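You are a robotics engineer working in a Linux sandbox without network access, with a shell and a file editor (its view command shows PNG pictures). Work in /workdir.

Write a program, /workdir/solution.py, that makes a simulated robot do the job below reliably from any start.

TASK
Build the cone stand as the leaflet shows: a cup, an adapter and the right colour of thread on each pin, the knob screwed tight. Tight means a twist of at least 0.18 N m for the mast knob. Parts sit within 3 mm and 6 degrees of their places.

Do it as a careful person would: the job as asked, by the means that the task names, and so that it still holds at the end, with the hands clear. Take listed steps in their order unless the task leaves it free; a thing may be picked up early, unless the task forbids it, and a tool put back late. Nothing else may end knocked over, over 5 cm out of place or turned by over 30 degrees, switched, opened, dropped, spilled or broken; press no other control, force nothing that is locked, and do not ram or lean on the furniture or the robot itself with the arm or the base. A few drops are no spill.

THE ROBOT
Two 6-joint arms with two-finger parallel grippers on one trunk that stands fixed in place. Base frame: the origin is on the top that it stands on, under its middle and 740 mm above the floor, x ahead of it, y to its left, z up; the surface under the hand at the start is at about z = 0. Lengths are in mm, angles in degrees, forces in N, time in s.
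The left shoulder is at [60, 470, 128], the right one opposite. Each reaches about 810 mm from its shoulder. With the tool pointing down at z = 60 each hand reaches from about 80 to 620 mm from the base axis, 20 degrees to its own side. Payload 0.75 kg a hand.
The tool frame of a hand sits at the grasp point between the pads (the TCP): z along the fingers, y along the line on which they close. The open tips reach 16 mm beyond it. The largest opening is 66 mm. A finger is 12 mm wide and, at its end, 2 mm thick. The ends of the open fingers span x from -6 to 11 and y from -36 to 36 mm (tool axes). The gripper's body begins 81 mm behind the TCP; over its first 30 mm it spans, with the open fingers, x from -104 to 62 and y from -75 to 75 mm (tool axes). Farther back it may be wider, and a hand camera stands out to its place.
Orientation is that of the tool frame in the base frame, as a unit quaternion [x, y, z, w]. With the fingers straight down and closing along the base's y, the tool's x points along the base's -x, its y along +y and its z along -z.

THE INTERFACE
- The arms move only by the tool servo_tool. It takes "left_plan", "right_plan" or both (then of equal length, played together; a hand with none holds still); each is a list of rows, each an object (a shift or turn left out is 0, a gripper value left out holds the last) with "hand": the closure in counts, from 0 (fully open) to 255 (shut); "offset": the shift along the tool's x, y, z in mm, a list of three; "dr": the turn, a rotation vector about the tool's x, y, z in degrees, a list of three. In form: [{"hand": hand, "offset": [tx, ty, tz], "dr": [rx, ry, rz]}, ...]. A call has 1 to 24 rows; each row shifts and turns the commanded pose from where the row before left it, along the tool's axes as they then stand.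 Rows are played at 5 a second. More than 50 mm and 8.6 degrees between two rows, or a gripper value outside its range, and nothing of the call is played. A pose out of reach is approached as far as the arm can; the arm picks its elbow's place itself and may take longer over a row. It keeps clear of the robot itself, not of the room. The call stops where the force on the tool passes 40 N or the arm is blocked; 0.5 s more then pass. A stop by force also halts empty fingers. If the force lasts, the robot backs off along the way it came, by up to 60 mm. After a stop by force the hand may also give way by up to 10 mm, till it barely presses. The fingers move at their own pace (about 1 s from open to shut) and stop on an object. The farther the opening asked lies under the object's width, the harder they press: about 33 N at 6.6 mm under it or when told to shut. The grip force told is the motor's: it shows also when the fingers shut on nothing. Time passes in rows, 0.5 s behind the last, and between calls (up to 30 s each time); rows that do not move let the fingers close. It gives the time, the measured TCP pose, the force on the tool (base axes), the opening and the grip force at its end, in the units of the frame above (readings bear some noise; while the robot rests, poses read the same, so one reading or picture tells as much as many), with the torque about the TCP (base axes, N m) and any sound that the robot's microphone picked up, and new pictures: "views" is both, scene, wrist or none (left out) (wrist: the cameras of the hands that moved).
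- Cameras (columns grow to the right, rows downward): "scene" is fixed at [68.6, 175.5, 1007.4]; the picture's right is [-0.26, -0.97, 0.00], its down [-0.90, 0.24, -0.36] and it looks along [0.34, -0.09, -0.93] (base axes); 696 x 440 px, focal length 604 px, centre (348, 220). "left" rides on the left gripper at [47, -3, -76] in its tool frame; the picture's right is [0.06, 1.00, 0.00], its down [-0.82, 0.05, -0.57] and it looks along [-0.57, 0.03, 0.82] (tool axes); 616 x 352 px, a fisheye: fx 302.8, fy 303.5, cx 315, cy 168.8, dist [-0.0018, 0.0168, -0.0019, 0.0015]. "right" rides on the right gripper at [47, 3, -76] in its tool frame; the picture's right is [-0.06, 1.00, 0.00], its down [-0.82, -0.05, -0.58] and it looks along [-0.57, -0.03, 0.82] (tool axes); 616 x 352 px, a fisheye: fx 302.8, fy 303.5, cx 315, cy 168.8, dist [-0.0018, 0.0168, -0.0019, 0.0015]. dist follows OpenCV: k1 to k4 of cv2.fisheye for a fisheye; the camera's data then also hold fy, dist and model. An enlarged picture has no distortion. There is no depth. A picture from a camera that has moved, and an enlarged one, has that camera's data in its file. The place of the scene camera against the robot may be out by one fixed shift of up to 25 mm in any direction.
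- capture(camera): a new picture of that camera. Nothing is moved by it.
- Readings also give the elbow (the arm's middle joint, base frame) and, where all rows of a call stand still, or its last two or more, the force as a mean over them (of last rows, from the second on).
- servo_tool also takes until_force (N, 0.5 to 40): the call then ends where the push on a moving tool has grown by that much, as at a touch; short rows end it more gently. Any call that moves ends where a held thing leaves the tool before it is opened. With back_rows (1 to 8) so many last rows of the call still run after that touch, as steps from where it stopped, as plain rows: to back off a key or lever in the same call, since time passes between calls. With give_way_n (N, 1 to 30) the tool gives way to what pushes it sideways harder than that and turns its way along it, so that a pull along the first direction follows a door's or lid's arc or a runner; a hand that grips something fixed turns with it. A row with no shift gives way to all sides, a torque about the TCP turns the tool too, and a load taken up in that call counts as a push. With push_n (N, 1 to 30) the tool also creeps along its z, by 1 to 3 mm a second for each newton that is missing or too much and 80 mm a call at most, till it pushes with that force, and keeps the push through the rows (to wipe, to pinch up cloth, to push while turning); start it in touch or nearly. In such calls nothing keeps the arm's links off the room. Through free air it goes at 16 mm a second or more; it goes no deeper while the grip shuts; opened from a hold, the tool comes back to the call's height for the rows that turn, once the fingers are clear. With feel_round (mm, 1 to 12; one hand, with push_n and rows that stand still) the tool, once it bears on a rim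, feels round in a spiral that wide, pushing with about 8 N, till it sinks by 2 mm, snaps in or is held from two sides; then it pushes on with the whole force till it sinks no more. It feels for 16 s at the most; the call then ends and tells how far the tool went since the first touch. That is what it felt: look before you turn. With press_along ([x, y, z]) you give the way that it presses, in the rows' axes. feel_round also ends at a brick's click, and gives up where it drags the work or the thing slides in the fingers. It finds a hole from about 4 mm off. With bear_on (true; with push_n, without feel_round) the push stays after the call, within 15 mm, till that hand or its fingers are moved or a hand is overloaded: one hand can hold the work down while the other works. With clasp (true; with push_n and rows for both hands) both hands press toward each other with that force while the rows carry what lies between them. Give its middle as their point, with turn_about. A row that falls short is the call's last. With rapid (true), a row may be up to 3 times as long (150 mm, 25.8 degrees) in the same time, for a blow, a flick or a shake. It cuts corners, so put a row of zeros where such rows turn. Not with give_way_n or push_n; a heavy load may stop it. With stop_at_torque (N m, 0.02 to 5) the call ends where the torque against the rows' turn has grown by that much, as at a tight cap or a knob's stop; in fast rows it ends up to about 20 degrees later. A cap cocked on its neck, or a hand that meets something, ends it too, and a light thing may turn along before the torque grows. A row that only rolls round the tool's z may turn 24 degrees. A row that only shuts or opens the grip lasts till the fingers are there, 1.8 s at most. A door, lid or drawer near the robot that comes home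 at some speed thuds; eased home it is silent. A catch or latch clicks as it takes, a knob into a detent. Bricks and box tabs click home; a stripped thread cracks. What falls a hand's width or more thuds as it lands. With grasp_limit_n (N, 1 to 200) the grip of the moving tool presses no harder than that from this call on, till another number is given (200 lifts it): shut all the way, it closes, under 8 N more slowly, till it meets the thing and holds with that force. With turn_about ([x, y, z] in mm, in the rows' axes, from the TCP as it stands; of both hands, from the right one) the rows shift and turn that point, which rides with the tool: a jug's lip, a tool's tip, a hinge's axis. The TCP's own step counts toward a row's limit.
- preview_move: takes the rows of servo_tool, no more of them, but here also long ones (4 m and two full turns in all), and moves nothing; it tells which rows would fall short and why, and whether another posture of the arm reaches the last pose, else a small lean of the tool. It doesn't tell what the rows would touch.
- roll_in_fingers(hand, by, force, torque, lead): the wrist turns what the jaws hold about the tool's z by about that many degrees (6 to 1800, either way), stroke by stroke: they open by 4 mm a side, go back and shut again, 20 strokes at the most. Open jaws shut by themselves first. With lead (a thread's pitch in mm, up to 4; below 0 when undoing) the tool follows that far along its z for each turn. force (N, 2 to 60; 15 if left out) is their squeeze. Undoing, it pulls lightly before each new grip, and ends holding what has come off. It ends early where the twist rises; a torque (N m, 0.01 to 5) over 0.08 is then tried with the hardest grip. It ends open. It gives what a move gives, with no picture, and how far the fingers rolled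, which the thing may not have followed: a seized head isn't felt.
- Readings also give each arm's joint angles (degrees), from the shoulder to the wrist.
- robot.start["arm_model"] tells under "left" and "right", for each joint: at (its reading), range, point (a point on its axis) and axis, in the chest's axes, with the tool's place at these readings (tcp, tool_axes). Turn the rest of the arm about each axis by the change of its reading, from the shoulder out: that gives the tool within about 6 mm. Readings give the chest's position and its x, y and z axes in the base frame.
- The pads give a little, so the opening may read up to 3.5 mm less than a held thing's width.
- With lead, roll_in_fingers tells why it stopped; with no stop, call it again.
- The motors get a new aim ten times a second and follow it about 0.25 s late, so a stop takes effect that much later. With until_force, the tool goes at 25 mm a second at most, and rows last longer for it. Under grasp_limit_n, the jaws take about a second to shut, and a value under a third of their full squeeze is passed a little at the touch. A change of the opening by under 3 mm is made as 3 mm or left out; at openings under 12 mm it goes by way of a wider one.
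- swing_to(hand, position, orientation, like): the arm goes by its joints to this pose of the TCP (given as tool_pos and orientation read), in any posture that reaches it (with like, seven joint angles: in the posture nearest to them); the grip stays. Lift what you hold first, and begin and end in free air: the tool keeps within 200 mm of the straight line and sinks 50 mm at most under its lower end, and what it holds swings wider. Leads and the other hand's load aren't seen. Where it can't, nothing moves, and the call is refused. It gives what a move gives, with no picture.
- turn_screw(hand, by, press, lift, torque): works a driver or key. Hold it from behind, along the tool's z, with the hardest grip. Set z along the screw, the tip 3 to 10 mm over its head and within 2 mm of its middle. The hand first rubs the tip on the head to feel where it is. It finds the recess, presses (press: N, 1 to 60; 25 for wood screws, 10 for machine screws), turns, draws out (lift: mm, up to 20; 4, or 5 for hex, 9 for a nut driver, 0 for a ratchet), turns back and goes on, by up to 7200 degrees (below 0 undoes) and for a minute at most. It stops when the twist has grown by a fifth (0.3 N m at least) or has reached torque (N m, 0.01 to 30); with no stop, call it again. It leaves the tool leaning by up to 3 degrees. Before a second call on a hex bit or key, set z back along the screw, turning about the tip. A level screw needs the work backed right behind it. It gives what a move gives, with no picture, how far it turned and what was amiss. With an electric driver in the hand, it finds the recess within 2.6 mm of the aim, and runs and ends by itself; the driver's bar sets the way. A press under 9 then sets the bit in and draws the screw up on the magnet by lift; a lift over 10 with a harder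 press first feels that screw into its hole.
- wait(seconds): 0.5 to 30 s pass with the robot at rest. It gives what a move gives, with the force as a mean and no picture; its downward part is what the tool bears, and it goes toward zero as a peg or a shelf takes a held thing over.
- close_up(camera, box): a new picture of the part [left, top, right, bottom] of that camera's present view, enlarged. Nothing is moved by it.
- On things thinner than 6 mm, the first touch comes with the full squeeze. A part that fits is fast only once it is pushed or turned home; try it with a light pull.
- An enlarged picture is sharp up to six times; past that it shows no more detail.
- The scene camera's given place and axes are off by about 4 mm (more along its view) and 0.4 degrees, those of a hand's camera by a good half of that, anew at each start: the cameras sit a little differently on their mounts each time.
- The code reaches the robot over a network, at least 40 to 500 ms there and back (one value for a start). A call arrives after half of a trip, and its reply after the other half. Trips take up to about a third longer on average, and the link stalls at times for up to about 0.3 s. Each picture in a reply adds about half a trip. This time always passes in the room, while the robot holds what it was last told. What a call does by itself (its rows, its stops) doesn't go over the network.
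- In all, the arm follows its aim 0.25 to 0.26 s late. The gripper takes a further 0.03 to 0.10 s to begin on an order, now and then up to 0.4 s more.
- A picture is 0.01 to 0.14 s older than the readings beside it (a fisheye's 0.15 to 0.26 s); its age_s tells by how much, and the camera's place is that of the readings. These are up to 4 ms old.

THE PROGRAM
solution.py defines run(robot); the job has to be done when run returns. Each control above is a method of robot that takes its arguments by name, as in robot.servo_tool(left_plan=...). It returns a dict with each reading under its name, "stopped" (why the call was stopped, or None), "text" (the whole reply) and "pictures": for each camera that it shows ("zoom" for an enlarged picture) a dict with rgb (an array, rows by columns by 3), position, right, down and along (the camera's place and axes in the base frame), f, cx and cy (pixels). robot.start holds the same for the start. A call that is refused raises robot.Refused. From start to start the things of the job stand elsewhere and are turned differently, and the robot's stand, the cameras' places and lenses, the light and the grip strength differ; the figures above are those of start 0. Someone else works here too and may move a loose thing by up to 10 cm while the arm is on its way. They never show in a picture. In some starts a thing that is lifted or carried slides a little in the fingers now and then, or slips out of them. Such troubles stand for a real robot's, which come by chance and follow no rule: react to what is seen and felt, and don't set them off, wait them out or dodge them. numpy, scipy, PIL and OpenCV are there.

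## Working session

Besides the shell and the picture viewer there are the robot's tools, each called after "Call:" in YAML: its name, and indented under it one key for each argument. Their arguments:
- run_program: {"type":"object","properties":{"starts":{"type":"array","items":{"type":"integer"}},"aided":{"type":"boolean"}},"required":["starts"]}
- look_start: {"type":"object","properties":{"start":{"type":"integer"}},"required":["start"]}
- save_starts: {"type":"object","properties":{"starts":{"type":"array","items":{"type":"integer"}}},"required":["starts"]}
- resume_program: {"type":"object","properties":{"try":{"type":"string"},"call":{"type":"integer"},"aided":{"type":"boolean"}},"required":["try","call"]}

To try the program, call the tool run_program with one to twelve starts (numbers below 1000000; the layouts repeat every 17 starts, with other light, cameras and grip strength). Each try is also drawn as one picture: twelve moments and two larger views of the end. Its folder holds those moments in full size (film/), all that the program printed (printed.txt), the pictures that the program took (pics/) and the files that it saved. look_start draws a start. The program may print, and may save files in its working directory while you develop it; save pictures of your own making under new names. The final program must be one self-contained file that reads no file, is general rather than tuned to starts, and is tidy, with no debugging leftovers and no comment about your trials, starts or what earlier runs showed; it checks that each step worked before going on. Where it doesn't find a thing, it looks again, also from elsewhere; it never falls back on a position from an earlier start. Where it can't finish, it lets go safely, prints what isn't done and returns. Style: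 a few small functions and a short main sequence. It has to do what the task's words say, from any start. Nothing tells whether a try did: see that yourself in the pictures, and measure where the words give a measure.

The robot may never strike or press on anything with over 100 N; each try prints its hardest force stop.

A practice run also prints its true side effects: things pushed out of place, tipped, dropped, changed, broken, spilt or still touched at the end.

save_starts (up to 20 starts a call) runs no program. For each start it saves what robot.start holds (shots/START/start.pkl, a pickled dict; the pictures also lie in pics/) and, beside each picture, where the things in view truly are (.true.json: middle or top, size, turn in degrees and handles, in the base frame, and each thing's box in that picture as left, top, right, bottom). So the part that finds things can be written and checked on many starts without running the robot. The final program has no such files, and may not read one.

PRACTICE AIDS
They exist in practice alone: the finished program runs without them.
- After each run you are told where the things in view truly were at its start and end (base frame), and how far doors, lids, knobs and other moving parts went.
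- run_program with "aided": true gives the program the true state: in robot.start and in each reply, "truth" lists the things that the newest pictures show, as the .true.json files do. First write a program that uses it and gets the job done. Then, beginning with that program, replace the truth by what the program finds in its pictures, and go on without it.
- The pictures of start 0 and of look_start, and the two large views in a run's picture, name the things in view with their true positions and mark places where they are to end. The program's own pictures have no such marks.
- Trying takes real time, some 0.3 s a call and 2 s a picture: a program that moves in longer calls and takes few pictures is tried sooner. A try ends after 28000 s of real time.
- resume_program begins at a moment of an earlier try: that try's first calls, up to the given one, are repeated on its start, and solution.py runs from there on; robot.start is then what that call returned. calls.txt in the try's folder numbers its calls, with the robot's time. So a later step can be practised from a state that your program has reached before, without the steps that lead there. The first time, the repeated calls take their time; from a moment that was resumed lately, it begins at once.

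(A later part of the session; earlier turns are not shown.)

```bash
cd /workdir; wc -l src/*.py; cat src/a_geom.py src/b_arm.py
```

```text
   75 src/a_geom.py
  257 src/b_arm.py
   97 src/c_shapes.py
  112 src/d_parts.py
  169 src/e_vision.py
  258 src/f_cell.py
  162 src/g_work.py
  269 src/h_job.py
   49 src/z_dev.py
 1448 total
"""Builds the cone stand: cups, adapters, thread cones, mast, guide bar and knob, in the leaflet's order.

Lengths are in mm, poses are 4x4 matrices in the base frame, angles are in degrees unless they are joint angles.
"""
import colorsys
import contextlib
import functools
import itertools

import cv2
import numpy as np
from scipy.spatial import ConvexHull
from scipy.spatial.transform import Rotation

X, Y, Z = np.eye(3)
inv = np.linalg.inv
norm = np.linalg.norm


class Trouble(Exception):
    """A step did not work out."""


# ---------------------------------------------------------------- poses

def pose(at=(0, 0, 0), axes=np.eye(3)):
    result = np.eye(4)
    result[:3, :3], result[:3, 3] = axes, at
    return result


def shift(*offset):
    return pose(np.ravel(offset))


def turn(axis, degrees):
    return pose(axes=cv2.Rodrigues(np.asarray(axis, float) * np.radians(degrees))[0])


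def apply(frame, points):
    return np.asarray(points, float) @ frame[:3, :3].T + frame[:3, 3]


def nudged(frame, step):
    """The frame shifted by step[:3] and turned about its own origin by the rotation vector step[3:]."""
    return pose(frame[:3, 3] + step[:3], turn(step[3:], 1)[:3, :3] @ frame[:3, :3])


def gap(start, end):
    """The step that nudges start to end."""
    rotation = Rotation.from_matrix(end[:3, :3] @ start[:3, :3].T)
    return np.r_[end[:3, 3] - start[:3, 3], rotation.as_rotvec(degrees=True)]


def unit(vectors):
    return vectors / (norm(vectors, axis=-1, keepdims=True) + 1e-12)


def heading(vector):
    return np.degrees(np.arctan2(vector[1], vector[0]))


def level(frame, height):
    """The frame set upright at a height."""
    return shift(*frame[:2, 3], height) @ turn(Z, heading(frame[:, 0]))


def angle_about(axis, start, end):
    return np.arctan2(np.linalg.det([axis, start, end]), start @ end - (start @ axis) * (end @ axis))


def hand_down(yaw, tilt=0.0):
    """Fingers down and the camera looking toward yaw; tilt swings the fingers that way too."""
    return turn(Z, yaw) @ turn(Y, 180 - tilt)


# ---------------------------------------------------------------- arms

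WRIST_LEVER, ROLL_LIMIT = 195, 162


class Chain:
    """Kinematics of one arm, in the terms of its own readings."""
    JOINTS = [0, 1, 3, 4, 5, 6]

    def __init__(self, start, side):
        model = start['arm_model'][side]
        chest = pose(start['chest position'], np.transpose(start['chest axes']))
        self.at = np.radians(model['at'])[self.JOINTS]
        self.low, self.high = np.radians(model['range'])[self.JOINTS].T
        self.points = apply(chest, model['point'])[self.JOINTS]
        self.axes = unit(np.array(model['axis'])[self.JOINTS] @ chest[:3, :3].T)
        self.tool = chest @ pose(model['tcp'], Rotation.from_matrix(np.transpose(model['tool_axes'])).as_matrix())

    def forward(self, q):
        """The tool's pose, and the joints' places and axes."""
        frame, points, axes = np.eye(4), [], []
        for point, axis, angle in zip(self.points, self.axes, q - self.at):
            points.append(apply(frame, point))
            axes.append(frame[:3, :3] @ axis)
            rotation = cv2.Rodrigues(axis * angle)[0]
            frame = frame @ pose(point - rotation @ point, rotation)
        return frame @ self.tool, np.array(points), np.array(axes)

    def inverse(self, goal):
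        """Joint angles with the elbow up and the wrist bent down; out of reach, the elbow is straight."""
        a, shoulder = self.axes, self.points[1]
        upper, fore = self.points[2] - shoulder, self.points[4] - self.points[2]
        motion = goal @ inv(self.tool)
        wrist = apply(motion, self.points[4]) - shoulder
        cosine = np.clip((wrist @ wrist - upper @ upper - fore @ fore) / (2 * norm(upper) * norm(fore)), -1, 1)
        d, bend = np.zeros(6), angle_about(a[2], upper, fore)
        spin = lambda j: cv2.Rodrigues(a[j] * d[j])[0]
        d[0] = angle_about(a[0], upper + fore, wrist)
        d[2] = np.sign(bend) * np.arccos(cosine) - bend
        d[1] = angle_about(a[1], upper + spin(2) @ fore, spin(0).T @ wrist)
        rest = (spin(0) @ spin(1) @ spin(2)).T @ motion[:3, :3]
        bend = angle_about(a[4], a[3], a[5])
        d[4] = np.sign(bend) * np.arccos(np.clip(a[3] @ rest @ a[5], -1, 1)) - bend
        d[3] = angle_about(a[3], spin(4) @ a[5], rest @ a[5])
        d[5] = angle_about(a[5], a[4], (spin(3) @ spin(4)).T @ rest @ a[4])
        return (self.at + d + np.pi) % (2 * np.pi) - np.pi

    def load(self, q):
        """The weight's torque on each joint, roughly, in N m."""
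        tool, points, axes = self.forward(q)
        knots = np.array([points[1], points[2], points[4], tool[:3, 3]])
        weights = np.array([[1, 1, 1], [1, 1, 1], [0, 1, 1], [0, 0, 1], [0, 0, 1], [0, 0, 0]]) * [0.0128, 0.0128, 0.0088]
        levers = weights @ (knots[1:] + knots[:-1]) / 2 - weights.sum(1)[:, None] * points
        return (np.cross(Z, levers) * axes).sum(1)


class Arm:
    """Moves one arm to true poses, allowing for its calibration, its sag and its joints' friction."""

    def __init__(self, robot, side, reply):
        self.robot, self.side, self.chain = robot, side, Chain(robot.start, side)
        self.errors = np.zeros(18)  # the stand's place, the joints' zeros, the camera's place
        self.reply = reply  # the robot's last reply, shared by the arms
        self.nominal_mount = inv(self.read_pose()) @ camera_pose(robot.start['pictures'][side])
        self.aim = None  # the commanded joint angles, while they are known
        self.load = self.held = self.origin = None  # the thing in the fingers, its pose in the tool frame, and where it lay
        # Each joint rests behind its aim by: a constant + a share of its load + friction against its last motion.
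        self.lag = np.array([[0, 0, .27], [0, -.125, .62], [0, -.135, .55], [0, -.3, .2], [0, -.3, .2], [0, 0, .35]])
        self.lag_cov = np.array([np.diag([.01, share ** 2, .01]) for share in (0, .03, .03, .3, .3, 0)])

    def read_pose(self):
        reply, side = self.reply, self.side
        return pose(reply[side + '_tool_pos'], Rotation.from_quat(reply[side + '_orientation']).as_matrix())

    @property
    def q(self):
        return self.chain.inverse(self.read_pose())

    @property
    def width(self):
        return self.reply[self.side + '_grip_width']

    @property
    def twist(self):
        """The torque against a clockwise roll."""
        return -self.read_pose()[:3, 2] @ self.reply[self.side + '_ft_torque']

    @property
    def stand(self):
        foot = shift(self.chain.points[1])
        return nudged(foot, self.errors[:6]) @ inv(foot)

    @property
    def mount(self):
        return nudged(self.nominal_mount, self.errors[12:])

    def tool(self, q=None):
        """Where the tool truly is at these readings."""
        return self.stand @ self.chain.forward((self.q if q is None else q) + np.radians(self.errors[6:12]))[0]

    def body(self):
        """The hand and its load, as things."""
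        tool = self.tool()
        load = [Thing(self.load.shape, tool @ self.held)] if self.load else []
        return [Thing(PALM, tool), Thing(fingers(round(self.width)), tool)] + load

    def joints(self, goal):
        """The readings at which the tool truly is at the goal."""
        return self.chain.inverse(inv(self.stand) @ goal) - np.radians(self.errors[6:12])

    def reaches(self, goal):
        q, low = self.joints(goal), np.maximum(self.chain.low + 0.06, np.radians([-180, -180, 19, -180, 12, -180]))
        return (q > low).all() and (q < self.chain.high - 0.06).all()

    def leaning(self, goal, pivot=(0, 0, 0)):
        """The goal, leant toward the shoulder about a point of the tool frame if need be: a stretched arm is unsteady."""
        centre = shift(apply(goal, pivot))
        across = unit(np.cross(centre[:3, 3] - self.chain.points[1], Z))
        goals = (centre @ turn(across, lean) @ inv(centre) @ goal for lean in np.arange(0, 14, 0.5))
        return next((leant for leant in goals if self.joints(leant)[2] > np.radians(32)), goal)

    def call(self, control, **arguments):
        reply = getattr(self.robot, control)(**arguments)
        self.reply.clear()
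        self.reply.update(reply)
        if self.reply['stopped'] or control != 'servo_tool' and control != 'wait':
            self.aim = None
        return self.reply

    def servo(self, rows, **options):
        return self.call('servo_tool', **{self.side + '_plan': rows}, **options)

    def aim_for(self, q, ways=np.zeros(6)):
        """The joint angles to command for the arm to get to q, with its joints moving these ways."""
        return q + np.radians((self.lag * np.c_[np.ones(6), self.chain.load(q), ways]).sum(1))

    def take_aim(self):
        """Makes the command known, if it isn't, by giving the one that holds the arm where it is."""
        if self.aim is None:
            aim = self.aim_for(self.q)
            goal = self.chain.forward(aim)[0]
            self.call('swing_to', hand=self.side, position=goal[:3, 3].tolist(), like=self.reply[self.side + '_joint angles'],
                      orientation=Rotation.from_matrix(goal[:3, :3]).as_quat().tolist())
            self.aim = aim

    def play(self, aims):
        """Sends the aims as rows."""
        poses, self.aim = [self.chain.forward(aim)[0] for aim in (self.aim, *aims)], aims[-1]
        steps = [gap(np.eye(4), inv(start) @ end) for start, end in zip(poses, poses[1:])]
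        for first in range(0, len(steps), 24):
            if self.servo([dict(offset=step[:3].tolist(), dr=step[3:].tolist()) for step in steps[first:first + 24]])['stopped']:
                raise Trouble('a move was stopped: ' + self.reply['stopped'])

    def follow(self, path, free=True, joints=True):
        """Runs the joints along a path, one point a row, then eases off the friction so that the arm stays put."""
        self.take_aim()
        start, ways, aims = self.q, np.zeros(6), []
        last = start.copy()
        for q in path:
            moving = abs(q - last) > np.radians(0.03)
            ways[moving], last[moving] = np.sign(q - last)[moving], q[moving]
            aims.append(self.aim_for(q, ways))
        self.play(np.where(joints, aims + aims[-1:] * 2 + [self.aim_for(path[-1])], self.aim))
        if free:
            self.learn_lag(path[-1], ways, abs(self.q - start) > np.radians(0.5))

    def learn_lag(self, wanted, ways, moved):
        missing = np.degrees(wanted - self.q)
        for j, terms in enumerate(np.c_[np.ones(6), self.chain.load(wanted), ways]):
            if moved[j] and abs(missing[j]) < 1:
                cov = self.lag_cov[j] + np.diag([4e-4, 0, 1e-4])
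                gain = cov @ terms / (terms @ cov @ terms + 0.02)
                self.lag[j] += gain * missing[j]
                self.lag_cov[j] = cov - np.outer(gain, terms @ cov)

    def route(self, *stations):
        """Rows of joint positions along straight lines in the joints."""
        path = []
        for start, end in zip(stations, stations[1:]):
            fine = [self.chain.forward(q)[0] for q in np.linspace(start, end, 9)]
            rows = 8 * max(max(norm(step[:3]) / 36, norm(step[3:]) / 6.5) for step in map(gap, fine, fine[1:]))
            path += [start + (end - start) * share for share in ramp(rows)]
        return path

    def slide(self, *goals, pace=20, free=True):
        """Goes through the goals along straight lines, by at most pace mm a row."""
        path = []
        for start, goal in zip((self.tool(), *goals), goals):
            if not self.reaches(goal):
                raise Trouble('a pose is out of reach')
            step = gap(start, goal)
            path += [self.joints(nudged(start, step * share)) for share in ramp(max(norm(step[:3]) / pace, norm(step[3:]) / 4))]
        self.follow(path, free)

    def settle(self, goal, within=0.5):
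        """Goes to the goal again and again, till the tool rests that near to it sideways."""
        for _ in range(8):
            miss = gap(self.tool(), goal)
            if norm(miss[:2]) < within and abs(miss[2]) < 2 and norm(miss[3:]) < 0.5:
                break
            self.slide(goal, pace=10)

    def steps_to(self, point, target):
        """The turns of the shoulder and of the wrist that bring a point of the tool frame to the target."""
        (_, points, axes), here, steps = self.chain.forward(self.q), apply(self.tool(), point), np.zeros(6)
        steps[[1, 3, 4]] = np.linalg.solve(np.cross(axes, here - points)[[1, 3, 4]].T, target - here)
        return steps

    def trim(self, point, target, within):
        """Bends the wrist, which moves finest, till the shoulder alone will bring the point that near to the target."""
        extra = np.zeros(6)
        for _ in range(12):
            steps = self.steps_to(point, target) * (0, 0, 0, 1, 1, 0)
            if norm(steps) * WRIST_LEVER < within:
                break
            steps *= abs(steps) * WRIST_LEVER > within * 0.6
            extra *= extra * steps > 0
            self.follow([self.q + steps + extra], joints=steps != 0)
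            extra += 0.7 * self.steps_to(point, target) * (self.steps_to(point, target) * steps > 0)

    def dip(self, point, target):
        """Lowers the point to the target's height by the shoulder alone, so that no other joint's friction sways it."""
        start, steps = self.q, self.steps_to(point, target) * (0, 1, 0, 0, 0, 0)
        self.follow([start + steps * share for share in ramp(np.degrees(steps[1]) / 0.25)], free=False, joints=steps != 0)

    def roll(self, angle, pace, sink=0.0, **options):
        """Rolls the wrist toward a joint angle for one call, by at most pace a row; tells whether it was stopped."""
        self.take_aim()
        way = np.clip(np.degrees(self.aim[5]) - angle, -24 * pace, 24 * pace)
        rows = int(abs(way) / pace - 1e-6) + 1
        self.aim = self.chain.inverse(self.chain.forward(self.aim)[0] @ turn(Z, way) @ shift(Z * sink))
        return self.servo([dict(dr=[0, 0, way / rows], offset=[0, 0, sink / rows])] * rows, **options)['stopped']

    def rise(self, height):
        """Goes straight up, as far as it reaches."""
        goals = [shift(Z * up) @ self.tool() for up in np.arange(height, 0, -5)]
        for goal in [goal for goal in goals if self.reaches(goal)][:1]:
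            self.slide(goal, pace=12, free=False)

    def open(self, width):
        self.servo([dict(hand=int(255 * max(0, 1 - width / 66))), {}])

    def shut(self, force):
        self.servo([dict(hand=255), {}, {}], grasp_limit_n=force)


def ramp(rows):
    """Shares of a move, at most 1/rows apart, that start and end gently."""
    steps = np.r_[0.5, np.ones(max(0, int(np.ceil(rows - 1.3)))), 0.55, 0.25] if rows > 0.4 else np.ones(1)
    return np.cumsum(steps) / steps.sum()


def camera_pose(picture):
    axes = np.transpose([picture['right'], picture['down'], picture['along']])
    return pose(picture['position'], Rotation.from_matrix(axes).as_matrix())
```

```bash
cd /workdir; cat src/c_shapes.py src/d_parts.py
```

```text
# ---------------------------------------------------------------- shapes

def block(xs, ys, zs):
    return np.array(list(itertools.product(xs, ys, zs)), float)


def lathe(*profile, x=0.0, sides=36):
    """The corners of a round piece, from pairs of radius and height."""
    angles = np.arange(sides) * 2 * np.pi / sides
    ring = np.c_[np.cos(angles), np.sin(angles)] * 2 / (1 + np.cos(np.pi / sides))
    return np.vstack([np.c_[ring * radius + (x, 0), np.full(sides, height)] for radius, height in profile])


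def disc(radius, height, **options):
    return lathe((radius, height - 0.02), (radius, height), **options)


def patch(xs, ys, height):
    return block(xs, ys, (height - 0.02, height))


def edges(corners, tint, spacing, above=-1.0):
    """Rows along the edges of a convex piece: point, direction, both faces' normals and the tint it stands out in."""
    hull, rows = ConvexHull(corners), []
    for face, neighbours in enumerate(hull.neighbors):
        for k, other in enumerate(neighbours):
            first, second = hull.equations[[face, other], :3]
            a, b = corners[np.delete(hull.simplices[face], k)]
            if other > face and first @ second < 0.9999 and norm(b - a) > 0.3 and min(a[2], b[2]) > above:
                count = int(np.ceil(norm(b - a) / spacing))
                rows += [[a + (b - a) * (i + 0.5) / count, unit(b - a), first, second, tint] for i in range(count)]
    return np.array(rows)


def skin(corners, spacing):
    """The corners of a convex piece, and points spread over its faces."""
    points = [corners]
    for triangle in corners[ConvexHull(corners).simplices]:
        n = int(np.ceil(norm(triangle - np.roll(triangle, 1, 0), axis=1).max() / spacing))
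        points.append(np.array([(i, j, n - i - j) for i in range(n + 1) for j in range(n + 1 - i)]) @ triangle / n)
    points = np.vstack(points)
    return points[np.unique(np.round(points / spacing), axis=0, return_index=True)[1]]


class Shape:
    """Convex solids, which block the way and the sight, and outlines, which show in pictures."""

    def __init__(self, solids, outlines=()):
        self.planes = [np.unique(ConvexHull(corners).equations.round(5), axis=0) for corners in solids]
        self.skin = np.vstack([skin(corners, max(7, np.ptp(corners, axis=0).max() / 30)) for corners in solids])
        self.bounds = self.skin.min(0), self.skin.max(0)
        self.middle, self.radius = np.mean(self.bounds, 0), norm(np.ptp(self.skin, axis=0)) / 2
        self.edges = np.vstack([edges(*outline) for outline in outlines]) if outlines else None


class Thing:
    """A shape at a place."""

    def __init__(self, shape, place):
        self.shape, self.pose = shape, place

    @property
    def middle(self):
        return apply(self.pose, self.shape.middle)

    def distance(self, points, most=25.0):
        """About how far the nearest of the points is from the thing."""
        local = apply(inv(self.pose), points)
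        low, high = self.shape.bounds
        local = local[((local > low - most) & (local < high + most)).all(1)]
        return min((local @ planes[:, :3].T + planes[:, 3]).max(1).min(initial=most) for planes in self.shape.planes)

    def hides(self, points, eye, margin):
        """Which of the points the thing, grown by the margin, hides from the eye."""
        points, eye = apply(inv(self.pose), points), apply(inv(self.pose), eye)
        near = norm(np.cross(unit(points - eye), self.shape.middle - eye), axis=1) < self.shape.radius + 3
        hidden = np.zeros(len(points), bool)
        for planes in self.shape.planes if near.any() else ():
            height = points[near] @ planes[:, :3].T + planes[:, 3] - margin
            sinking = (points[near] - eye) @ planes[:, :3].T + 1e-9
            enters = np.where(sinking > 0, height / sinking, 0).max(1, initial=0)
            leaves = np.where(sinking < 0, height / sinking, 1).min(1, initial=1)
            hidden[near] |= enters < leaves
        return hidden


@functools.cache
def fingers(width):
    """The fingers in the tool frame, at a whole number of millimetres of opening."""
    finger = np.vstack([block((-6, 6), (0, 2), [16]), block((-28, 28), (1.5, 25), (-48, -58)), block((-24, 24), (2, 27), [-82])])
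    return Shape([(finger + Y * width / 2) * (1, side, 1) for side in (-1, 1)])


PALM = Shape([block((-26, 26), (-77, 77), (-81, -113)), block((30, 64), (-14, 14), (-79, -113)),
              np.vstack([block([-106], (-28, 28), (-83, -118)), block([-25], (-28, 28), (-102, -152))]),
              block((-42, 42), (-44, 44), (-113, -230))])

# ---------------------------------------------------------------- the kit

# Tints: mixes of red, green and blue in which a piece is brighter than what lies round it. ANY is brighter or darker.
LIGHT, ANY, YELLOW, TEAL, ORANGE = np.array([[.33, .34, .33], [0, 0, 0], [.7, .3, -1], [-1, .6, .4], [.8, -.6, -.2]])
PINS = (-114, -52, 52, 114)  # pins 1 to 4 along the base's x; its numbered strip lies toward -y
MAT_TOP, PLATE_TOP, SOCKET_TOP, PIN_TOP, CUP_FLOOR, SHOULDER, STUD_TOP, BAR_TOP = 8, 13, 43, 68, 3, 170, 188, 9
UPRIGHT, ON_ITS_SIDE = np.eye(4), turn(Y, 90)


class Kind(Shape):
    """A part of the kit, with how it shows from above, how it can rest and how it is held."""
    width, play, hues, twins = 0, 0.7, None, range(0, 360, 15)  # twins: the turns about its own z that leave it the same

    def __init__(self, name, solids, outlines, tint, footprint, rests=(UPRIGHT,), yaws=(0,), **holding):
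        super().__init__(solids, outlines)
        self.name, self.tint, self.footprint, self.lying = name, np.array(tint), footprint, rests[-1]
        self.rests = [turn(Z, yaw) @ rest for rest in rests for yaw in (yaws if rest is not UPRIGHT or not self.round else [0])]
        self.__dict__.update(holding)

    @property
    def round(self):
        return self.footprint[0] == self.footprint[1]

    def resting(self, turned, place):
        """Its pose when it is turned like this and rests on the point."""
        middle = apply(turned, self.middle)
        return shift(place - np.r_[middle[:2], apply(turned, self.skin)[:, 2].min()]) @ turned

    def grasp(self, hold, tilt, short):
        """The tool's pose on it, with the point that is held lying depth + short beyond the TCP."""
        return shift(hold) @ hand_down(0, tilt) @ shift(-Z * (self.depth + short))

    def tumbles(self, yaw):
        """Turns that cover all the ways in which it can lie after a fall; a long thing points about toward yaw."""
        if self.round:
            return [turn(Z, k * 137.5) @ turn(Y, np.degrees(np.arccos(z))) for k, z in enumerate(np.linspace(1, -1, 36))]
        return [turn(Z, yaw) @ turn(Y, pitch) @ turn(X, roll) @ rest
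                for rest in self.rests for pitch in range(-48, 49, 12) for roll in (-30, 0, 30)]


def base_kind():
    ball = lathe(*[(np.cos(a), np.sin(a)) for a in np.radians(np.arange(-80, 81, 20))], sides=12) * 4.4
    plate = (block((-145.6, 145.6), (-35.6, 35.6), (4.4, 8.6))[:, None] + ball).reshape(-1, 3)
    solids = [block((-147.5, 147.5), (-37.5, 37.5), (0, 12.6)), block((-12.5, 12.5), (-12.5, 12.5), (12, 42.6))]
    outlines = [(plate, -LIGHT, 7, 6), (patch((-140.1, 140.1), (-38, -28.9), PLATE_TOP), (.7, .3, 0), 4.5),
                (patch((-6.45, 6.45), (-6.45, 6.45), 42.7), -LIGHT, 2)]
    pins = [lathe((3, 12), (3, PIN_TOP), x=x, sides=8) for x in PINS]
    return Kind('base', solids + pins, outlines, -LIGHT, (300, 80), yaws=(0, 180))


def mat_kind():
    border = patch((-312, 312), (-152.1, 152.1), 7.8)
    return Kind('mat', [block((-318, 318), (-158, 158), (0, MAT_TOP))], [(border, -YELLOW, 10)], (-.7, 0, 1), (630, 310))


def cup_kind():
    outlines = [(disc(25.5, 11.2, sides=48), LIGHT, 9), (disc(23.2, 11.2, sides=24), -LIGHT, 9), (disc(25.4, 0.1, sides=36), ANY, 9),
                (disc(3.4, 3.2, sides=16), -LIGHT, 9)]
    wall = [apply(turn(Z, yaw), block((23, 25), (-7, 7), (0, 11))) for yaw in range(0, 360, 36)]
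    return Kind('cup', wall + [lathe((25, 0), (25, CUP_FLOOR), sides=12)], outlines, LIGHT, (51, 51), lying=ON_ITS_SIDE,
                holds=[6 * Z], depth=12, width=51, force=10, tilts=(0, 10, 18))


def adapter_kind():
    body = lathe((10.95, 0.3), (10.95, 12), (7.8, 35.7))
    return Kind('adapter', [body], [(body, ORANGE, 2.5), (disc(3.4, 36.2, sides=16), (-.8, -.2, 0), 9)], ORANGE, (22, 22),
                (UPRIGHT, turn(Y, 97)), range(0, 360, 45), holds=[10 * Z], depth=9, width=22, force=15, tilts=(0, 10, 20), hues=(12, 35))


def cone_kind(colour, tint, hues):
    thread = lathe((20, 7), (16.05, 59.3), (10.5, 63))
    solids = [thread, lathe((20.5, 0), (20.5, 4)), lathe((9.5, 60), (9.5, 67.4), sides=12)]
    return Kind(colour + ' cone', solids, [(thread, tint, 3.5), (disc(7.2, 67.6, sides=16), -LIGHT, 9)], tint, (40, 40),
                (UPRIGHT, turn(Y, 95)), range(0, 360, 45), holds=[40 * Z], depth=10, width=35, force=15, tilts=(0, 10, 20, 30), hues=hues)


def mast_kind():
    shaft = np.vstack([block((-x, x), (-y, y), (0.1, 169.75)) for x, y in ((6, 5.45), (5.45, 6))])
    pieces = [shaft, block((-3.75, 3.75), (-3.75, 3.75), (169.75, 176.75)),
              lathe((2.9, 176.75), (2.9, 186.4), (2.05, STUD_TOP), sides=16)]
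    outlines = [(piece, ANY, spacing) for piece, spacing in zip(pieces, (3.5, 1.5, 1.5))]
    return Kind('mast', pieces, outlines, (-.5, 0, 1.5), (176, 12), (ON_ITS_SIDE,), (0, 180),
                holds=[52 * Z, 75 * Z, 98 * Z], depth=8, width=12, force=30, play=0.3, tilts=(60,), twins=range(0, 360, 90))


def bar_kind():
    plank = np.vstack([block((-124.5, 124.5), (-10.9, 10.9), (0, 8.8)), block((-129, 129), (-7.5, 7.5), (0, 8.8))])
    outlines = [(plank, TEAL, 6), (patch((-4.55, 4.55), (-4.55, 4.55), 8.8), -LIGHT, 1.5)]
    return Kind('bar', [plank], outlines + [(disc(4.5, BAR_TOP, x=x, sides=16), -TEAL, 9) for x in PINS], TEAL, (258, 22),
                holds=[(x, 0, 4.5) for x in (0, 30, -30)], depth=8, width=22, force=30, play=0.35, tilts=(0, 10, 20),
                twins=(0, 180), hues=(155, 203))


def knob_kind():
    pieces = [lathe((13.05, 5), (13.05, 15), (12.2, 16), sides=48), lathe((7.8, 0), (7.8, 5), sides=24)]
    return Kind('knob', pieces, [(piece, -LIGHT, 2.5) for piece in pieces], -LIGHT, (26, 26),
                (UPRIGHT, ON_ITS_SIDE), range(0, 360, 45), holds=[10 * Z], depth=10, width=26, force=20, play=0.3, tilts=(0, 10, 20))


BASE, MAT, CUP, ADAPTER, MAST, BAR, KNOB = (
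    make() for make in (base_kind, mat_kind, cup_kind, adapter_kind, mast_kind, bar_kind, knob_kind))
CONES = [cone_kind('red', (.9, -.9, 0), (-30, 15)), cone_kind('yellow', (.3, .6, -.9), (35, 70)),
         cone_kind('green', (-.7, 1, -.3), (75, 155)), cone_kind('blue', (-.7, -.2, .9), (203, 260))]
# What to keep clear of: the leaflet and the bins, in the mat's frame, and the camera's post, in the base frame.
FURNITURE = Shape([np.vstack([block((-213, 213), (170, 330), [0]), block((-213, 213), (262, 285), [290])]),
                   block((-520, -334), (-210, 165), (0, 75))])
# The wooden rests under the mast and the bar, in their frames.
RESTS = {MAST: Shape([block((6, 16), (-20, 20), (z - 6, z + 6)) for z in (24, 159)]),
         BAR: Shape([block((x - 6, x + 6), (-20, 20), (-10, 0)) for x in (-72, 72)])}
SOCKET = Shape([block((-12.5, 12.5), (-12.5, 12.5), (12, 42.6))], [(patch((-6.45, 6.45), (-6.45, 6.45), 42.7), -LIGHT, 1.5)])
POST = Shape([lathe((60, 0), (45, 60), sides=8), lathe((35, 0), (35, 700), sides=8)])
```

```bash
cd /workdir; cat src/e_vision.py
```

```text
# ---------------------------------------------------------------- seeing

class View:
    """An undistorted picture from a hand's camera, taking in so many millimetres round a point."""

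    def __init__(self, arm, point, radius):
        fisheye = arm.robot.start['pictures'][arm.side]
        rows, columns = fisheye['rgb'].shape[:2]
        ray = apply(inv(arm.tool() @ arm.mount), point)
        wanted = unit(ray[:2]) * fisheye['f'] * np.arctan2(norm(ray[:2]), ray[2]) + (fisheye['cx'], fisheye['cy'])
        spot = np.clip(wanted, (150, 41), (columns - 150, rows - 41))
        half = np.clip(fisheye['f'] * np.arctan2(radius, norm(ray)) + abs(wanted - spot).max(), 55, 235)
        spot[0] = np.clip(spot[0], half + 1, columns - half - 1)
        box = np.r_[spot - (half, 40), spot + (half, 40)].astype(int).tolist()
        self.read(arm, arm.robot.close_up(camera=arm.side, box=box)['pictures']['zoom'])
        self.n = getattr(DEV.get('rec'), 'n', 0)

    def read(self, arm, picture):
        self.arm, self.rgb, self.f, self.centre = arm, picture['rgb'], picture['f'], np.array([picture['cx'], picture['cy']])
        self.fix = np.eye(4)  # corrects the camera's pose, where a thing in the picture tells it better
        self.q, self.hand = arm.chain.inverse(camera_pose(picture) @ inv(arm.nominal_mount)), fingers(round(arm.width))

    @property
    def tool(self):
        return self.fix @ self.arm.tool(self.q)

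    @property
    def camera(self):
        return self.tool @ self.arm.mount

    def pixels(self, rays):
        return rays[..., :2] / np.maximum(rays[..., 2:], 1e-3) * self.f + self.centre

    def shows(self, points, things=()):
        """Which points lie in the picture, in front of the fingers and the things."""
        camera = self.camera
        pixels = self.pixels(apply(inv(camera), points))
        shown = ((pixels > 3) & (pixels < np.array(self.rgb.shape[1::-1]) - 4)).all(1)
        for thing, margin in [(Thing(self.hand, self.tool), 1)] + [(thing, -0.3) for thing in things]:
            shown[shown] = ~thing.hides(points[shown], camera[:3, 3], margin)
        return shown

    def colours(self, pixels):
        return cv2.remap(self.rgb, pixels.astype(np.float32), None, cv2.INTER_LINEAR, borderMode=cv2.BORDER_REPLICATE).astype(float)


class Trace:
    """The edges in a view that lie within reach (pixels) of a thing's outline."""

    def __init__(self, view, thing, things, reach):
        self.view, self.thing = view, thing
        frame, rows = self.frame(), thing.shape.edges
        facing = np.einsum('ni,nki->nk', inv(frame)[:3, 3] - rows[:, 0], rows[:, 2:4]) > 0
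        rows = rows[facing[:, 0] != facing[:, 1]]
        rows = rows[view.shows(apply(thing.pose, rows[:, 0]), {thing, *things})]
        self.expected, self.points, self.normals, self.levels = len(rows), rows[:0, 0], np.zeros((0, 2)), np.zeros(0)
        if not len(rows):
            return
        rays = apply(frame, rows[:, 0])
        across = np.cross(rows[:, 1] @ frame[:3, :3].T, rays)
        across *= np.sign((across * ((rows[:, 2] + rows[:, 3]) @ frame[:3, :3].T)).sum(1))[:, None]
        pixels, normals = view.pixels(rays), unit(across[:, :2])
        steps = np.arange(-reach - 2, reach + 2.1, 0.5)
        line = pixels[:, None] + steps[:, None] * normals[:, None]
        profile = np.mean([view.colours(line + normals[:, None, ::-1] * (side, -side)) for side in (-2, -1, 0, 1, 2)], 0)
        fall = (profile[:, :-6] + profile[:, 1:-5] + profile[:, 2:-4] - profile[:, 4:-2] - profile[:, 5:-1] - profile[:, 6:]) / 3
        fall = np.where(rows[:, 4].any(1)[:, None], (fall * rows[:, None, 4]).sum(-1), norm(fall, axis=2) / 3 ** 0.5)
        before, peak, after, steps = fall[:, :-2], fall[:, 1:-1], fall[:, 2:], steps[4:-4]
        merit = np.where((peak >= before) & (peak > after), peak, 0) * np.exp(-(steps / reach) ** 2)
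        best = np.arange(len(rows)), merit.argmax(1)
        offsets = steps[best[1]] + 0.25 * (before - after)[best] / np.minimum((before - 2 * peak + after)[best], -1e-6)
        found = (merit[best] > 0) & (peak[best] > 4.5)
        self.points, self.normals = rows[found, 0], normals[found]
        self.levels = ((pixels * normals).sum(1) + offsets)[found]

    def frame(self):
        return inv(self.view.camera) @ self.thing.pose

    def misses(self):
        """How far each edge found lies off the outline, in pixels."""
        return (self.view.pixels(apply(self.frame(), self.points)) * self.normals).sum(1) - self.levels


def solve(sights, things, assign, spread, reaches, state=None):
    """Fits the unknowns that assign() sets, spread about zero, to the edges of (view, thing) pairs; gives the last traces."""
    state = np.zeros(len(spread)) if state is None else state
    for reach in reaches:
        assign(state)
        traces = [Trace(view, thing, things, reach) for view, thing in sights]
        misses, slopes = np.concatenate([trace.misses() for trace in traces]), []
        for step in np.eye(len(state)) * 0.01:
            assign(state + step)
            slopes.append((np.concatenate([trace.misses() for trace in traces]) - misses) / 0.01)
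        slopes, step = np.transpose(slopes), np.zeros(len(state))
        for width in np.geomspace(reach, reach / 4, 5):
            weights = 1 / (reach ** 2 / 4) / (1 + ((misses + slopes @ step) / width) ** 2) ** 2
            step = -np.linalg.solve((slopes.T * weights) @ slopes + np.diag(spread ** -2.0),
                                    (slopes.T * weights) @ misses + state / spread ** 2)
        state += step
    assign(state)
    return traces


def agreement(traces):
    """The share of the outline in sight that has an edge right on it."""
    hits = sum((abs(trace.misses()) < 0.8 + trace.view.f * 0.25 / norm(trace.frame()[:3, 3])).sum() for trace in traces)
    return hits / (sum(trace.expected for trace in traces) + 8)


def locate(thing, views, things, spread, pivot=None, tries=10):
    """Moves the thing to where the views show it best; spread holds the doubt about its shifts and turns at the pivot."""
    pivot, start, spread = shift(thing.middle) if pivot is None else pivot, thing.pose, np.array(spread, float)
    offsets, fits = np.random.default_rng(0).normal(size=(tries, 6)) * spread, []

    def assign(state):
        thing.pose = pivot @ nudged(np.eye(4), state) @ inv(pivot) @ start
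    for attempt, offset in enumerate(offsets):
        state, reaches = offset * (attempt > 1), (6, 4, 3, 3) if attempt == 1 else (20, 12, 7, 4, 3)
        score = agreement(solve([(view, thing) for view in views], things, assign, spread, reaches, state))
        fits.append((score - 0.01 * norm(state / spread), score, thing.pose))
        if attempt > 0 and max(fit[1] for fit in fits) > 0.8:
            break
    _, score, thing.pose = max(fits, key=lambda fit: fit[0])
    if tries > 1: note_fit(thing, start, views, things, spread, pivot, score, len(fits))
    return score


def coloured(thing, views, things):
    """Whether the views show the colour of the thing's kind inside its outline."""
    kind, colours = thing.shape, []
    points = apply(thing.pose, kind.middle + 0.6 * (kind.skin - kind.middle))
    for view in views:
        shown = view.shows(points, [other for other in things if other is not thing])
        colours += list(view.colours(view.pixels(apply(inv(view.camera), points))[None])[0, shown])
    hue, saturation, _ = colorsys.rgb_to_hsv(*np.median(colours or [[255, 0, 255]], 0))
    return saturation < 0.3 if kind.hues is None else saturation > 0.1 and kind.hues[0] < (360 * hue + 60) % 360 - 60 < kind.hues[1]


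def chart(views, things, tint, height):
    """A grid of places over the table, the tint that the views show there at a height, and where they show it."""
    grid = np.dstack(np.meshgrid(np.arange(80, 700, 3.0), np.arange(-420, 580, 3.0), [height]))
    total, weight = 0, 0
    for view in views:
        rays = apply(inv(view.camera), grid)
        share = view.shows(grid.reshape(-1, 3), things).reshape(grid.shape[:2]) * (300 / norm(rays, axis=2)) ** 4
        total, weight = total + share * (view.colours(view.pixels(rays)) @ tint), weight + share
    seen, tones = weight > 0, total / (weight + 1e-9)
    return grid[..., :2], np.where(seen, tones, np.median(tones[seen])), seen


def blobs(kind, views, things, height):
    """The contrasts, places and yaws of patches with the kind's tint and footprint, the likeliest first."""
    grid, tones, seen = chart(views, things, kind.tint, height)
    half, border = np.array(kind.footprint) / 2, np.clip(min(kind.footprint) / 2, 7, 20)
    yaws, scores = [0] if kind.round else range(0, 180, 3), []
    span = np.arange(-(n := int(norm(half + border) / 3)), n + 1) * 3
    for yaw in yaws:
        local = np.dstack(np.meshgrid(span, span)) @ turn(Z, yaw)[:2, :2]
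        beyond = norm(local, axis=2) - half[0] if kind.round else (abs(local) - half).max(2)
        inside, ring = beyond < 0, (beyond >= 0) & (beyond < border)
        ways = ((0, 1), (0, -1), (1, 0), (-1, 0))[:4 if kind.round else 2]
        sides = [ring & (unit(local) @ way > 0.7 * kind.round) for way in ways]
        scores.append(np.min([cv2.filter2D(tones, -1, inside / inside.sum() - side / side.sum()) for side in sides], 0))
    best, turns = np.max(scores, 0) * seen, np.argmax(scores, 0)
    while best.max() > 4:
        spot = np.unravel_index(best.argmax(), best.shape)
        yield best[spot], grid[spot], yaws[turns[spot]]
        best[norm(grid - grid[spot], axis=2) < max(30, min(kind.footprint) * 0.8)] = 0
```

```bash
cd /workdir; cat src/f_cell.py
```

```text
# ---------------------------------------------------------------- the table

ARM_DOUBT = np.r_[25, 10, 4, .5, .5, 1, [2.5] * 6, [2.5] * 3, [.3] * 3]
# Looks for each arm's calibration: the point from the base's middle, the hand's yaw and tilt, the camera's distance.
TOURS = dict(left=[(0, 170, -10, -15, 320), (0, 0, 0, -10, 300), (0, 80, -130, -10, 240), (0, 50, 20, 20, 260), (-40, 50, 135, -5, 260),
                   (-80, -90, -120, -5, 290), (0, -60, -90, 0, 210), (50, 190, 60, 0, 270)],
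             right=[(0, -150, 20, 15, 280), (-90, -200, 110, 0, 300), (-70, -280, 160, -10, 280), (40, -260, 50, -5, 330),
                    (-40, -320, -40, 0, 300), (140, -300, 40, 10, 300)])
BACK_OFF, TOUCH = shift(-60 * Z), 1000


class Table:
    """What is known of the things on the table, and the arms' ways among them."""

    def __init__(self, robot):
        reply = dict(robot.start)
        self.left, self.right = Arm(robot, 'left', reply), Arm(robot, 'right', reply)
        self.fixtures, self.loose, self.fitted = [Thing(POST, np.eye(4))], [], []
        self.base = self.mat = None
        self.working, self.astray = self.right, []  # the arm that is over the table, and things that are not where they were

    @property
    def things(self):
        return self.fixtures + self.loose + self.fitted

    def other(self, arm):
        return self.left if arm is self.right else self.right

    def floor(self, place):
        """The point of the base's plate, the mat or the table under a place."""
        over = lambda thing, z: thing.distance(np.r_[place[:2], z][None]) < 0
        return np.r_[place[:2], MAT_TOP if self.mat is None else MAT_TOP * over(self.mat, 4) + PLATE_TOP * over(self.base, 14)]

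    def room(self, place, ignore=None, most=60):
        """How far the nearest thing is from the space just over a place."""
        column = self.floor(place) + np.outer((5, 15, 30), Z)
        others = [thing for thing in self.things if thing not in (ignore, self.mat, self.base)]
        return min(thing.distance(column, most) for thing in others)

    def clearance(self, thing, ignore=None):
        """How far the thing is from the table and from all other things."""
        points = apply(thing.pose, thing.shape.skin)
        return min(points[:, 2].min(), *(other.distance(points) for other in self.things if other is not ignore))

    def crowding(self, tools, width, load=None, ignore=None, room=8, beside=()):
        """Grows as the hand and its load come near to things at these poses; from TOUCH on they touch."""
        small = fingers(round(width)).skin if load is None else np.vstack([fingers(round(width)).skin, load])
        cost, things = 0, [thing for thing in (*self.things, *beside) if thing is not ignore]
        for points, spare, wanted in (small, 0, room), (PALM.skin, 4, 20):
            points = np.vstack([apply(tool, points) for tool in tools])
            gaps = np.array([points[:, 2].min()] + [thing.distance(points) for thing in things]) - spare
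            cost += (10 * np.maximum(0, 1 - gaps / wanted) ** 2 + TOUCH * (gaps < 0.5)).sum()
        return cost

    def travel(self, arm, goal):
        """Swings an arm to the goal over whatever lies between, with the other arm out of the way."""
        if arm is not self.working:
            self.park(self.working)
            self.working = arm
        if not arm.reaches(goal):
            raise Trouble('a pose is out of reach')
        start, end = arm.q, arm.joints(goal)
        load = apply(arm.held, arm.load.shape.skin) if arm.load else None
        best = np.inf, None
        for lift in (0, 4, 8, 13, 19, 26):
            raised = [q - np.radians([0, lift, 0, 0, 0, 0]) for q in (start, end)]
            path = arm.route(start, *raised, end) if lift else arm.route(start, end)
            tools = [arm.tool(q) for q in path] + [arm.tool((q + after) / 2) for q, after in zip(path, path[1:])]
            cost = self.crowding(tools, arm.width, load, room=20, beside=self.other(arm).body()) + lift / 8
            if cost < best[0]:
                best = cost, path
            if best[0] < (lift + 4) / 8:
                break
        arm.follow(best[1])

    def park(self, arm):
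        side = np.sign(arm.chain.points[1, 1])
        self.travel(arm, shift(240, 420 * side, 250) @ hand_down(-20 * side))

    def look(self, arm, point, yaw, tilt=0, distance=300, radius=None):
        """A view of the point, a wide one unless told otherwise, from as near to that stance as the arm can go."""
        for homeward, swing in itertools.product(range(0, 300, 25), (0, -15, 15)):
            goal = hand_down(yaw + swing, tilt)
            goal[:3, 3] = point - apply(goal, arm.mount[:3, 3] + distance * np.array([-0.4, 0, 0.917]))
            goal[:3, 3] += homeward * unit((arm.chain.points[1] - goal[:3, 3]) * (1, 1, 0))
            if arm.reaches(goal) and self.crowding([goal], 66, room=25, beside=self.other(arm).body()) < 3:
                break
        self.travel(arm, goal)
        if arm.width < 60:
            arm.open(66)
        return View(arm, point, radius or distance)

    def rested(self, kind, views):
        """For each likely spot, the poses in which a thing of the kind could rest there."""
        height = dict(mat=MAT_TOP, base=20, mast=28, bar=26).get(kind.name, MAT_TOP + 2 + kind.middle[2] * 0.7)
        for _, place, yaw in blobs(kind, views, self.fixtures[:2], height):
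            if self.room(place) > min(10, kind.width / 3):
                point = self.floor(place) + Z * dict(mat=-MAT_TOP, mast=10, bar=10).get(kind.name, 0)
                yield [kind.resting(turn(Z, yaw) @ rest, point + slid * turn(Z, yaw)[:3, 0])
                       for rest in kind.rests for slid in ((-10, 0, 10) if kind in RESTS else (0,))]

    def tumbled(self, kind, views):
        """The same for a thing that may have fallen on or against others."""
        spots = [(-merit, height, *place, yaw) for height in (15, 35, 55, 75, 95)
                 for merit, place, yaw in itertools.islice(blobs(kind, views, self.things, height), 3)]
        for _, height, x, y, yaw in sorted(spots):
            yield [shift(x, y, height) @ turned @ shift(-kind.middle) for turned in kind.tumbles(yaw)]

    def detect(self, kind, views, spots, count=1, spread=(10, 10, 3, 5, 5, 10), needed=0.55):
        """Things of a kind that the views show at the spots, the clearest first."""
        found = []
        for places in itertools.islice(spots(kind, views), count + 4):
            guesses = [Thing(kind, place) for place in places]
            point = guesses[0].middle + 3 * Z
            near = [view for view in views if view.shows(point[None], self.fixtures[:2])[0]]
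            near = sorted(near, key=lambda view: norm(view.camera[:3, 3] - point))[:4]
            if not near:
                continue
            score, best = max(((locate(guess, near, self.things, spread, tries=1), guess) for guess in guesses), key=lambda fit: fit[0])
            if kind.width and 0.3 < score < 0.65:
                score = locate(best, near, self.things, (6, 6, 5, 10, 10, 10))
            note('detect', kind=kind.name, place=point, score=score, middle=best.middle, z=best.pose[:3, 2], clear=self.clearance(best))
            if score > needed and (not kind.width or -4 < self.clearance(best) < 14 and coloured(best, near, self.things)):
                found.append((score, best))
            clear = []
            for score, thing in sorted(found, key=lambda fit: -fit[0]):
                if all(norm(thing.middle - other.middle) > 15 for _, other in clear):
                    clear.append((score, thing))
            found = clear[:count]
            if len(found) == count and found[-1][0] > (0.65 if kind.round else 0.8):
                break
        return [thing for _, thing in found]

    def adjust(self, views, reaches):
        """Fits the errors of the views' arm to the base's and mat's edges; for the left arm, their places too."""
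        arm, marks = views[0].arm, [mark for mark in (self.base, self.mat) if mark]
        starts, doubt = [mark.pose for mark in marks], 1 if arm is self.left else 1e-4

        def assign(state):
            arm.errors = state[:18]
            for mark, start, (x, y, yaw) in zip(marks, starts, state[18:].reshape(-1, 3)):
                mark.pose = nudged(start, np.array([x, y, 0, 0, 0, yaw]))
        spread = np.r_[ARM_DOUBT, np.tile([40, 40, 8], len(marks)) * doubt]
        return agreement(solve(list(itertools.product(views, marks)), self.things, assign, spread, reaches,
                               np.r_[arm.errors, np.zeros(3 * len(marks))]))

    def sight_base(self, arm):
        """Looks for the base; gives a view of it and its pose in that view."""
        side = np.sign(arm.chain.points[1, 1])
        for x, y, yaw in (370, 110, 65), (370, 20, 75), (370, 200, 85), (300, 110, 45), (420, 110, 90):
            view = self.look(arm, np.array([x, y, MAT_TOP]), -yaw * side, 7 - 8 * side, 355 - 25 * side)
            known, self.fixtures = self.fixtures, self.fixtures[:1]
            bases = self.detect(BASE, [view], self.rested, spread=(30, 30, 20, 5, 5, 10), needed=0.72)
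            self.fixtures = known
            for base in bases:
                return view, base.pose
        raise Trouble('the base is not to be seen')

    def follow_base(self):
        """Measures the base anew, and takes along what is fitted on it."""
        before, spread = self.base.pose, (5, 5, .01, .01, .01, 2)
        view = self.look(self.left, before[:3, 3], -65, 0, 350)
        if locate(self.base, [view], self.things, spread) < 0.6:
            self.base.pose = before
            view, seen = self.sight_base(self.left)
            self.base.pose = level(seen, MAT_TOP)
            locate(self.base, [view], self.things, spread)
        for thing in self.fitted:
            thing.pose = self.base.pose @ inv(before) @ thing.pose

    def calibrate(self, arm):
        """Learns where the arm's tool truly is from a tour of looks at the base and the mat; gives the views."""
        arm.errors, foot = np.zeros(18), shift(arm.chain.points[1])
        view, seen = self.sight_base(arm)
        self.base, views = self.base or Thing(BASE, level(seen, MAT_TOP)), [view]
        arm.errors[:6] = gap(foot, self.base.pose @ inv(seen) @ foot)
        self.adjust(views, (8, 6, 4))
        for x, y, *stance in TOURS[arm.side]:
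            views.append(self.look(arm, self.base.pose[:3, 3] + (x, y, 0), *stance))
            score = self.adjust(views, (24, 12, 6, 3))
            if self.mat is None and len(views) > 2:
                self.find_mat(views)
        note('calibrated', side=arm.side, score=score, errors=arm.errors, base=self.base.pose)
        if score < 0.55 or self.mat is None:
            raise Trouble(f'the {arm.side} arm could not be calibrated')
        return views

    def find_mat(self, views):
        for self.mat in self.detect(MAT, views, self.rested, spread=(30, 30, .01, .01, .01, 5)):
            self.mat.pose = shift(*self.mat.pose[:2, 3], 0) @ turn(Z, heading(self.mat.pose[:, 0]) % 180 - 180)
            self.fixtures += [Thing(FURNITURE, self.mat.pose), self.mat, self.base]

    def survey(self):
        """Calibrates both arms and notes where the parts lie."""
        self.fixtures, self.base, self.mat = self.fixtures[:1], None, None
        views = self.calibrate(self.left) + self.calibrate(self.right)
        for kind, count in [(BAR, 1), (MAST, 1), (CUP, 4), *((cone, 1) for cone in CONES), (ADAPTER, 4), (KNOB, 1)] * 2:
            missing = count - sum(thing.shape is kind for thing in self.loose)
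            self.loose += self.detect(kind, views, self.rested, missing) if missing else []
        self.fixtures += [Thing(RESTS[thing.shape], thing.pose) for thing in self.loose if thing.shape in RESTS]
        for th in self.loose: note('found', kind=th.shape.name, middle=th.middle, z=th.pose[:3, 2])

    def nearer_arm(self, point):
        return min(self.left, self.right, key=lambda arm: norm(arm.chain.points[1] - point) - 120 * (arm is self.left))

    def part(self, kind):
        return next((thing for thing in self.fitted if thing.shape is kind), None)

    def search(self, kind, point):
        """Looks from several sides round a point for one more thing of the kind, and tells whether there is one."""
        arm, views = self.nearer_arm(point), []
        for yaw in -35, 45, -100, 110:
            views.append(self.look(arm, self.floor(point), heading(point - arm.chain.points[1]) + yaw))
            if len(views) > 1 and (found := self.detect(kind, views, self.rested, needed=0.7)):
                break
        for needed in 0.7, 0.55:
            found = (found or self.detect(kind, views, self.rested, needed=needed)
                     or self.detect(kind, views, self.tumbled, spread=(12, 12, 12, 20, 20, 20), needed=needed))
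        for thing in found: note('refound', kind=kind.name, middle=thing.middle, z=thing.pose[:3, 2])
        self.loose[:0] = found
        return bool(found)

    def scour(self, kind):
        """Looks all over the table for one more thing of the kind."""
        for y, x in itertools.product((0, 180, 360, -180, -360), (-150, 0, 130)):
            point = self.floor(self.base.pose[:3, 3] + (x, y, 0))
            arm = self.nearer_arm(point)
            for thing in self.detect(kind, [self.look(arm, point, heading(point - arm.chain.points[1]))], self.rested, needed=0.45):
                if self.search(kind, thing.middle):
                    return

    def find(self, kind):
        """A loose thing of the kind."""
        if not any(thing.shape is kind for thing in self.loose):
            self.scour(kind)
        for thing in self.loose:
            if thing.shape is kind:
                return thing
        raise Trouble(f'no {kind.name} is to be seen')

    def forget(self, thing):
        for things in self.loose, self.fitted:
            things[:] = [other for other in things if other is not thing]

    def free_places(self, thing, turns):
        """Poses for the thing, so turned, at up to three flat, free spots that both arms reach well."""
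        spots = [self.floor(place) for place in itertools.product(range(170, 340, 20), range(-160, 170, 20))]
        ring = lathe((28, 0), sides=8)
        spots = [spot for spot in spots if all(self.floor(spot + step)[2] == spot[2] <= MAT_TOP for step in ring)]
        spots.sort(key=lambda spot: max(norm(arm.chain.points[1] - spot) for arm in (self.left, self.right)) - 5 * self.room(spot, thing))
        chosen, places = [], []
        for spot in spots:
            if len(chosen) < 3 and all(norm(spot - other) > 45 for other in chosen):
                poses = [thing.shape.resting(turned, spot) for turned in turns]
                poses = [place for place in poses if self.clearance(Thing(thing.shape, shift(10 * Z) @ place), thing) > 9]
                chosen, places = chosen + [spot] * bool(poses), places + poses
        return places
```

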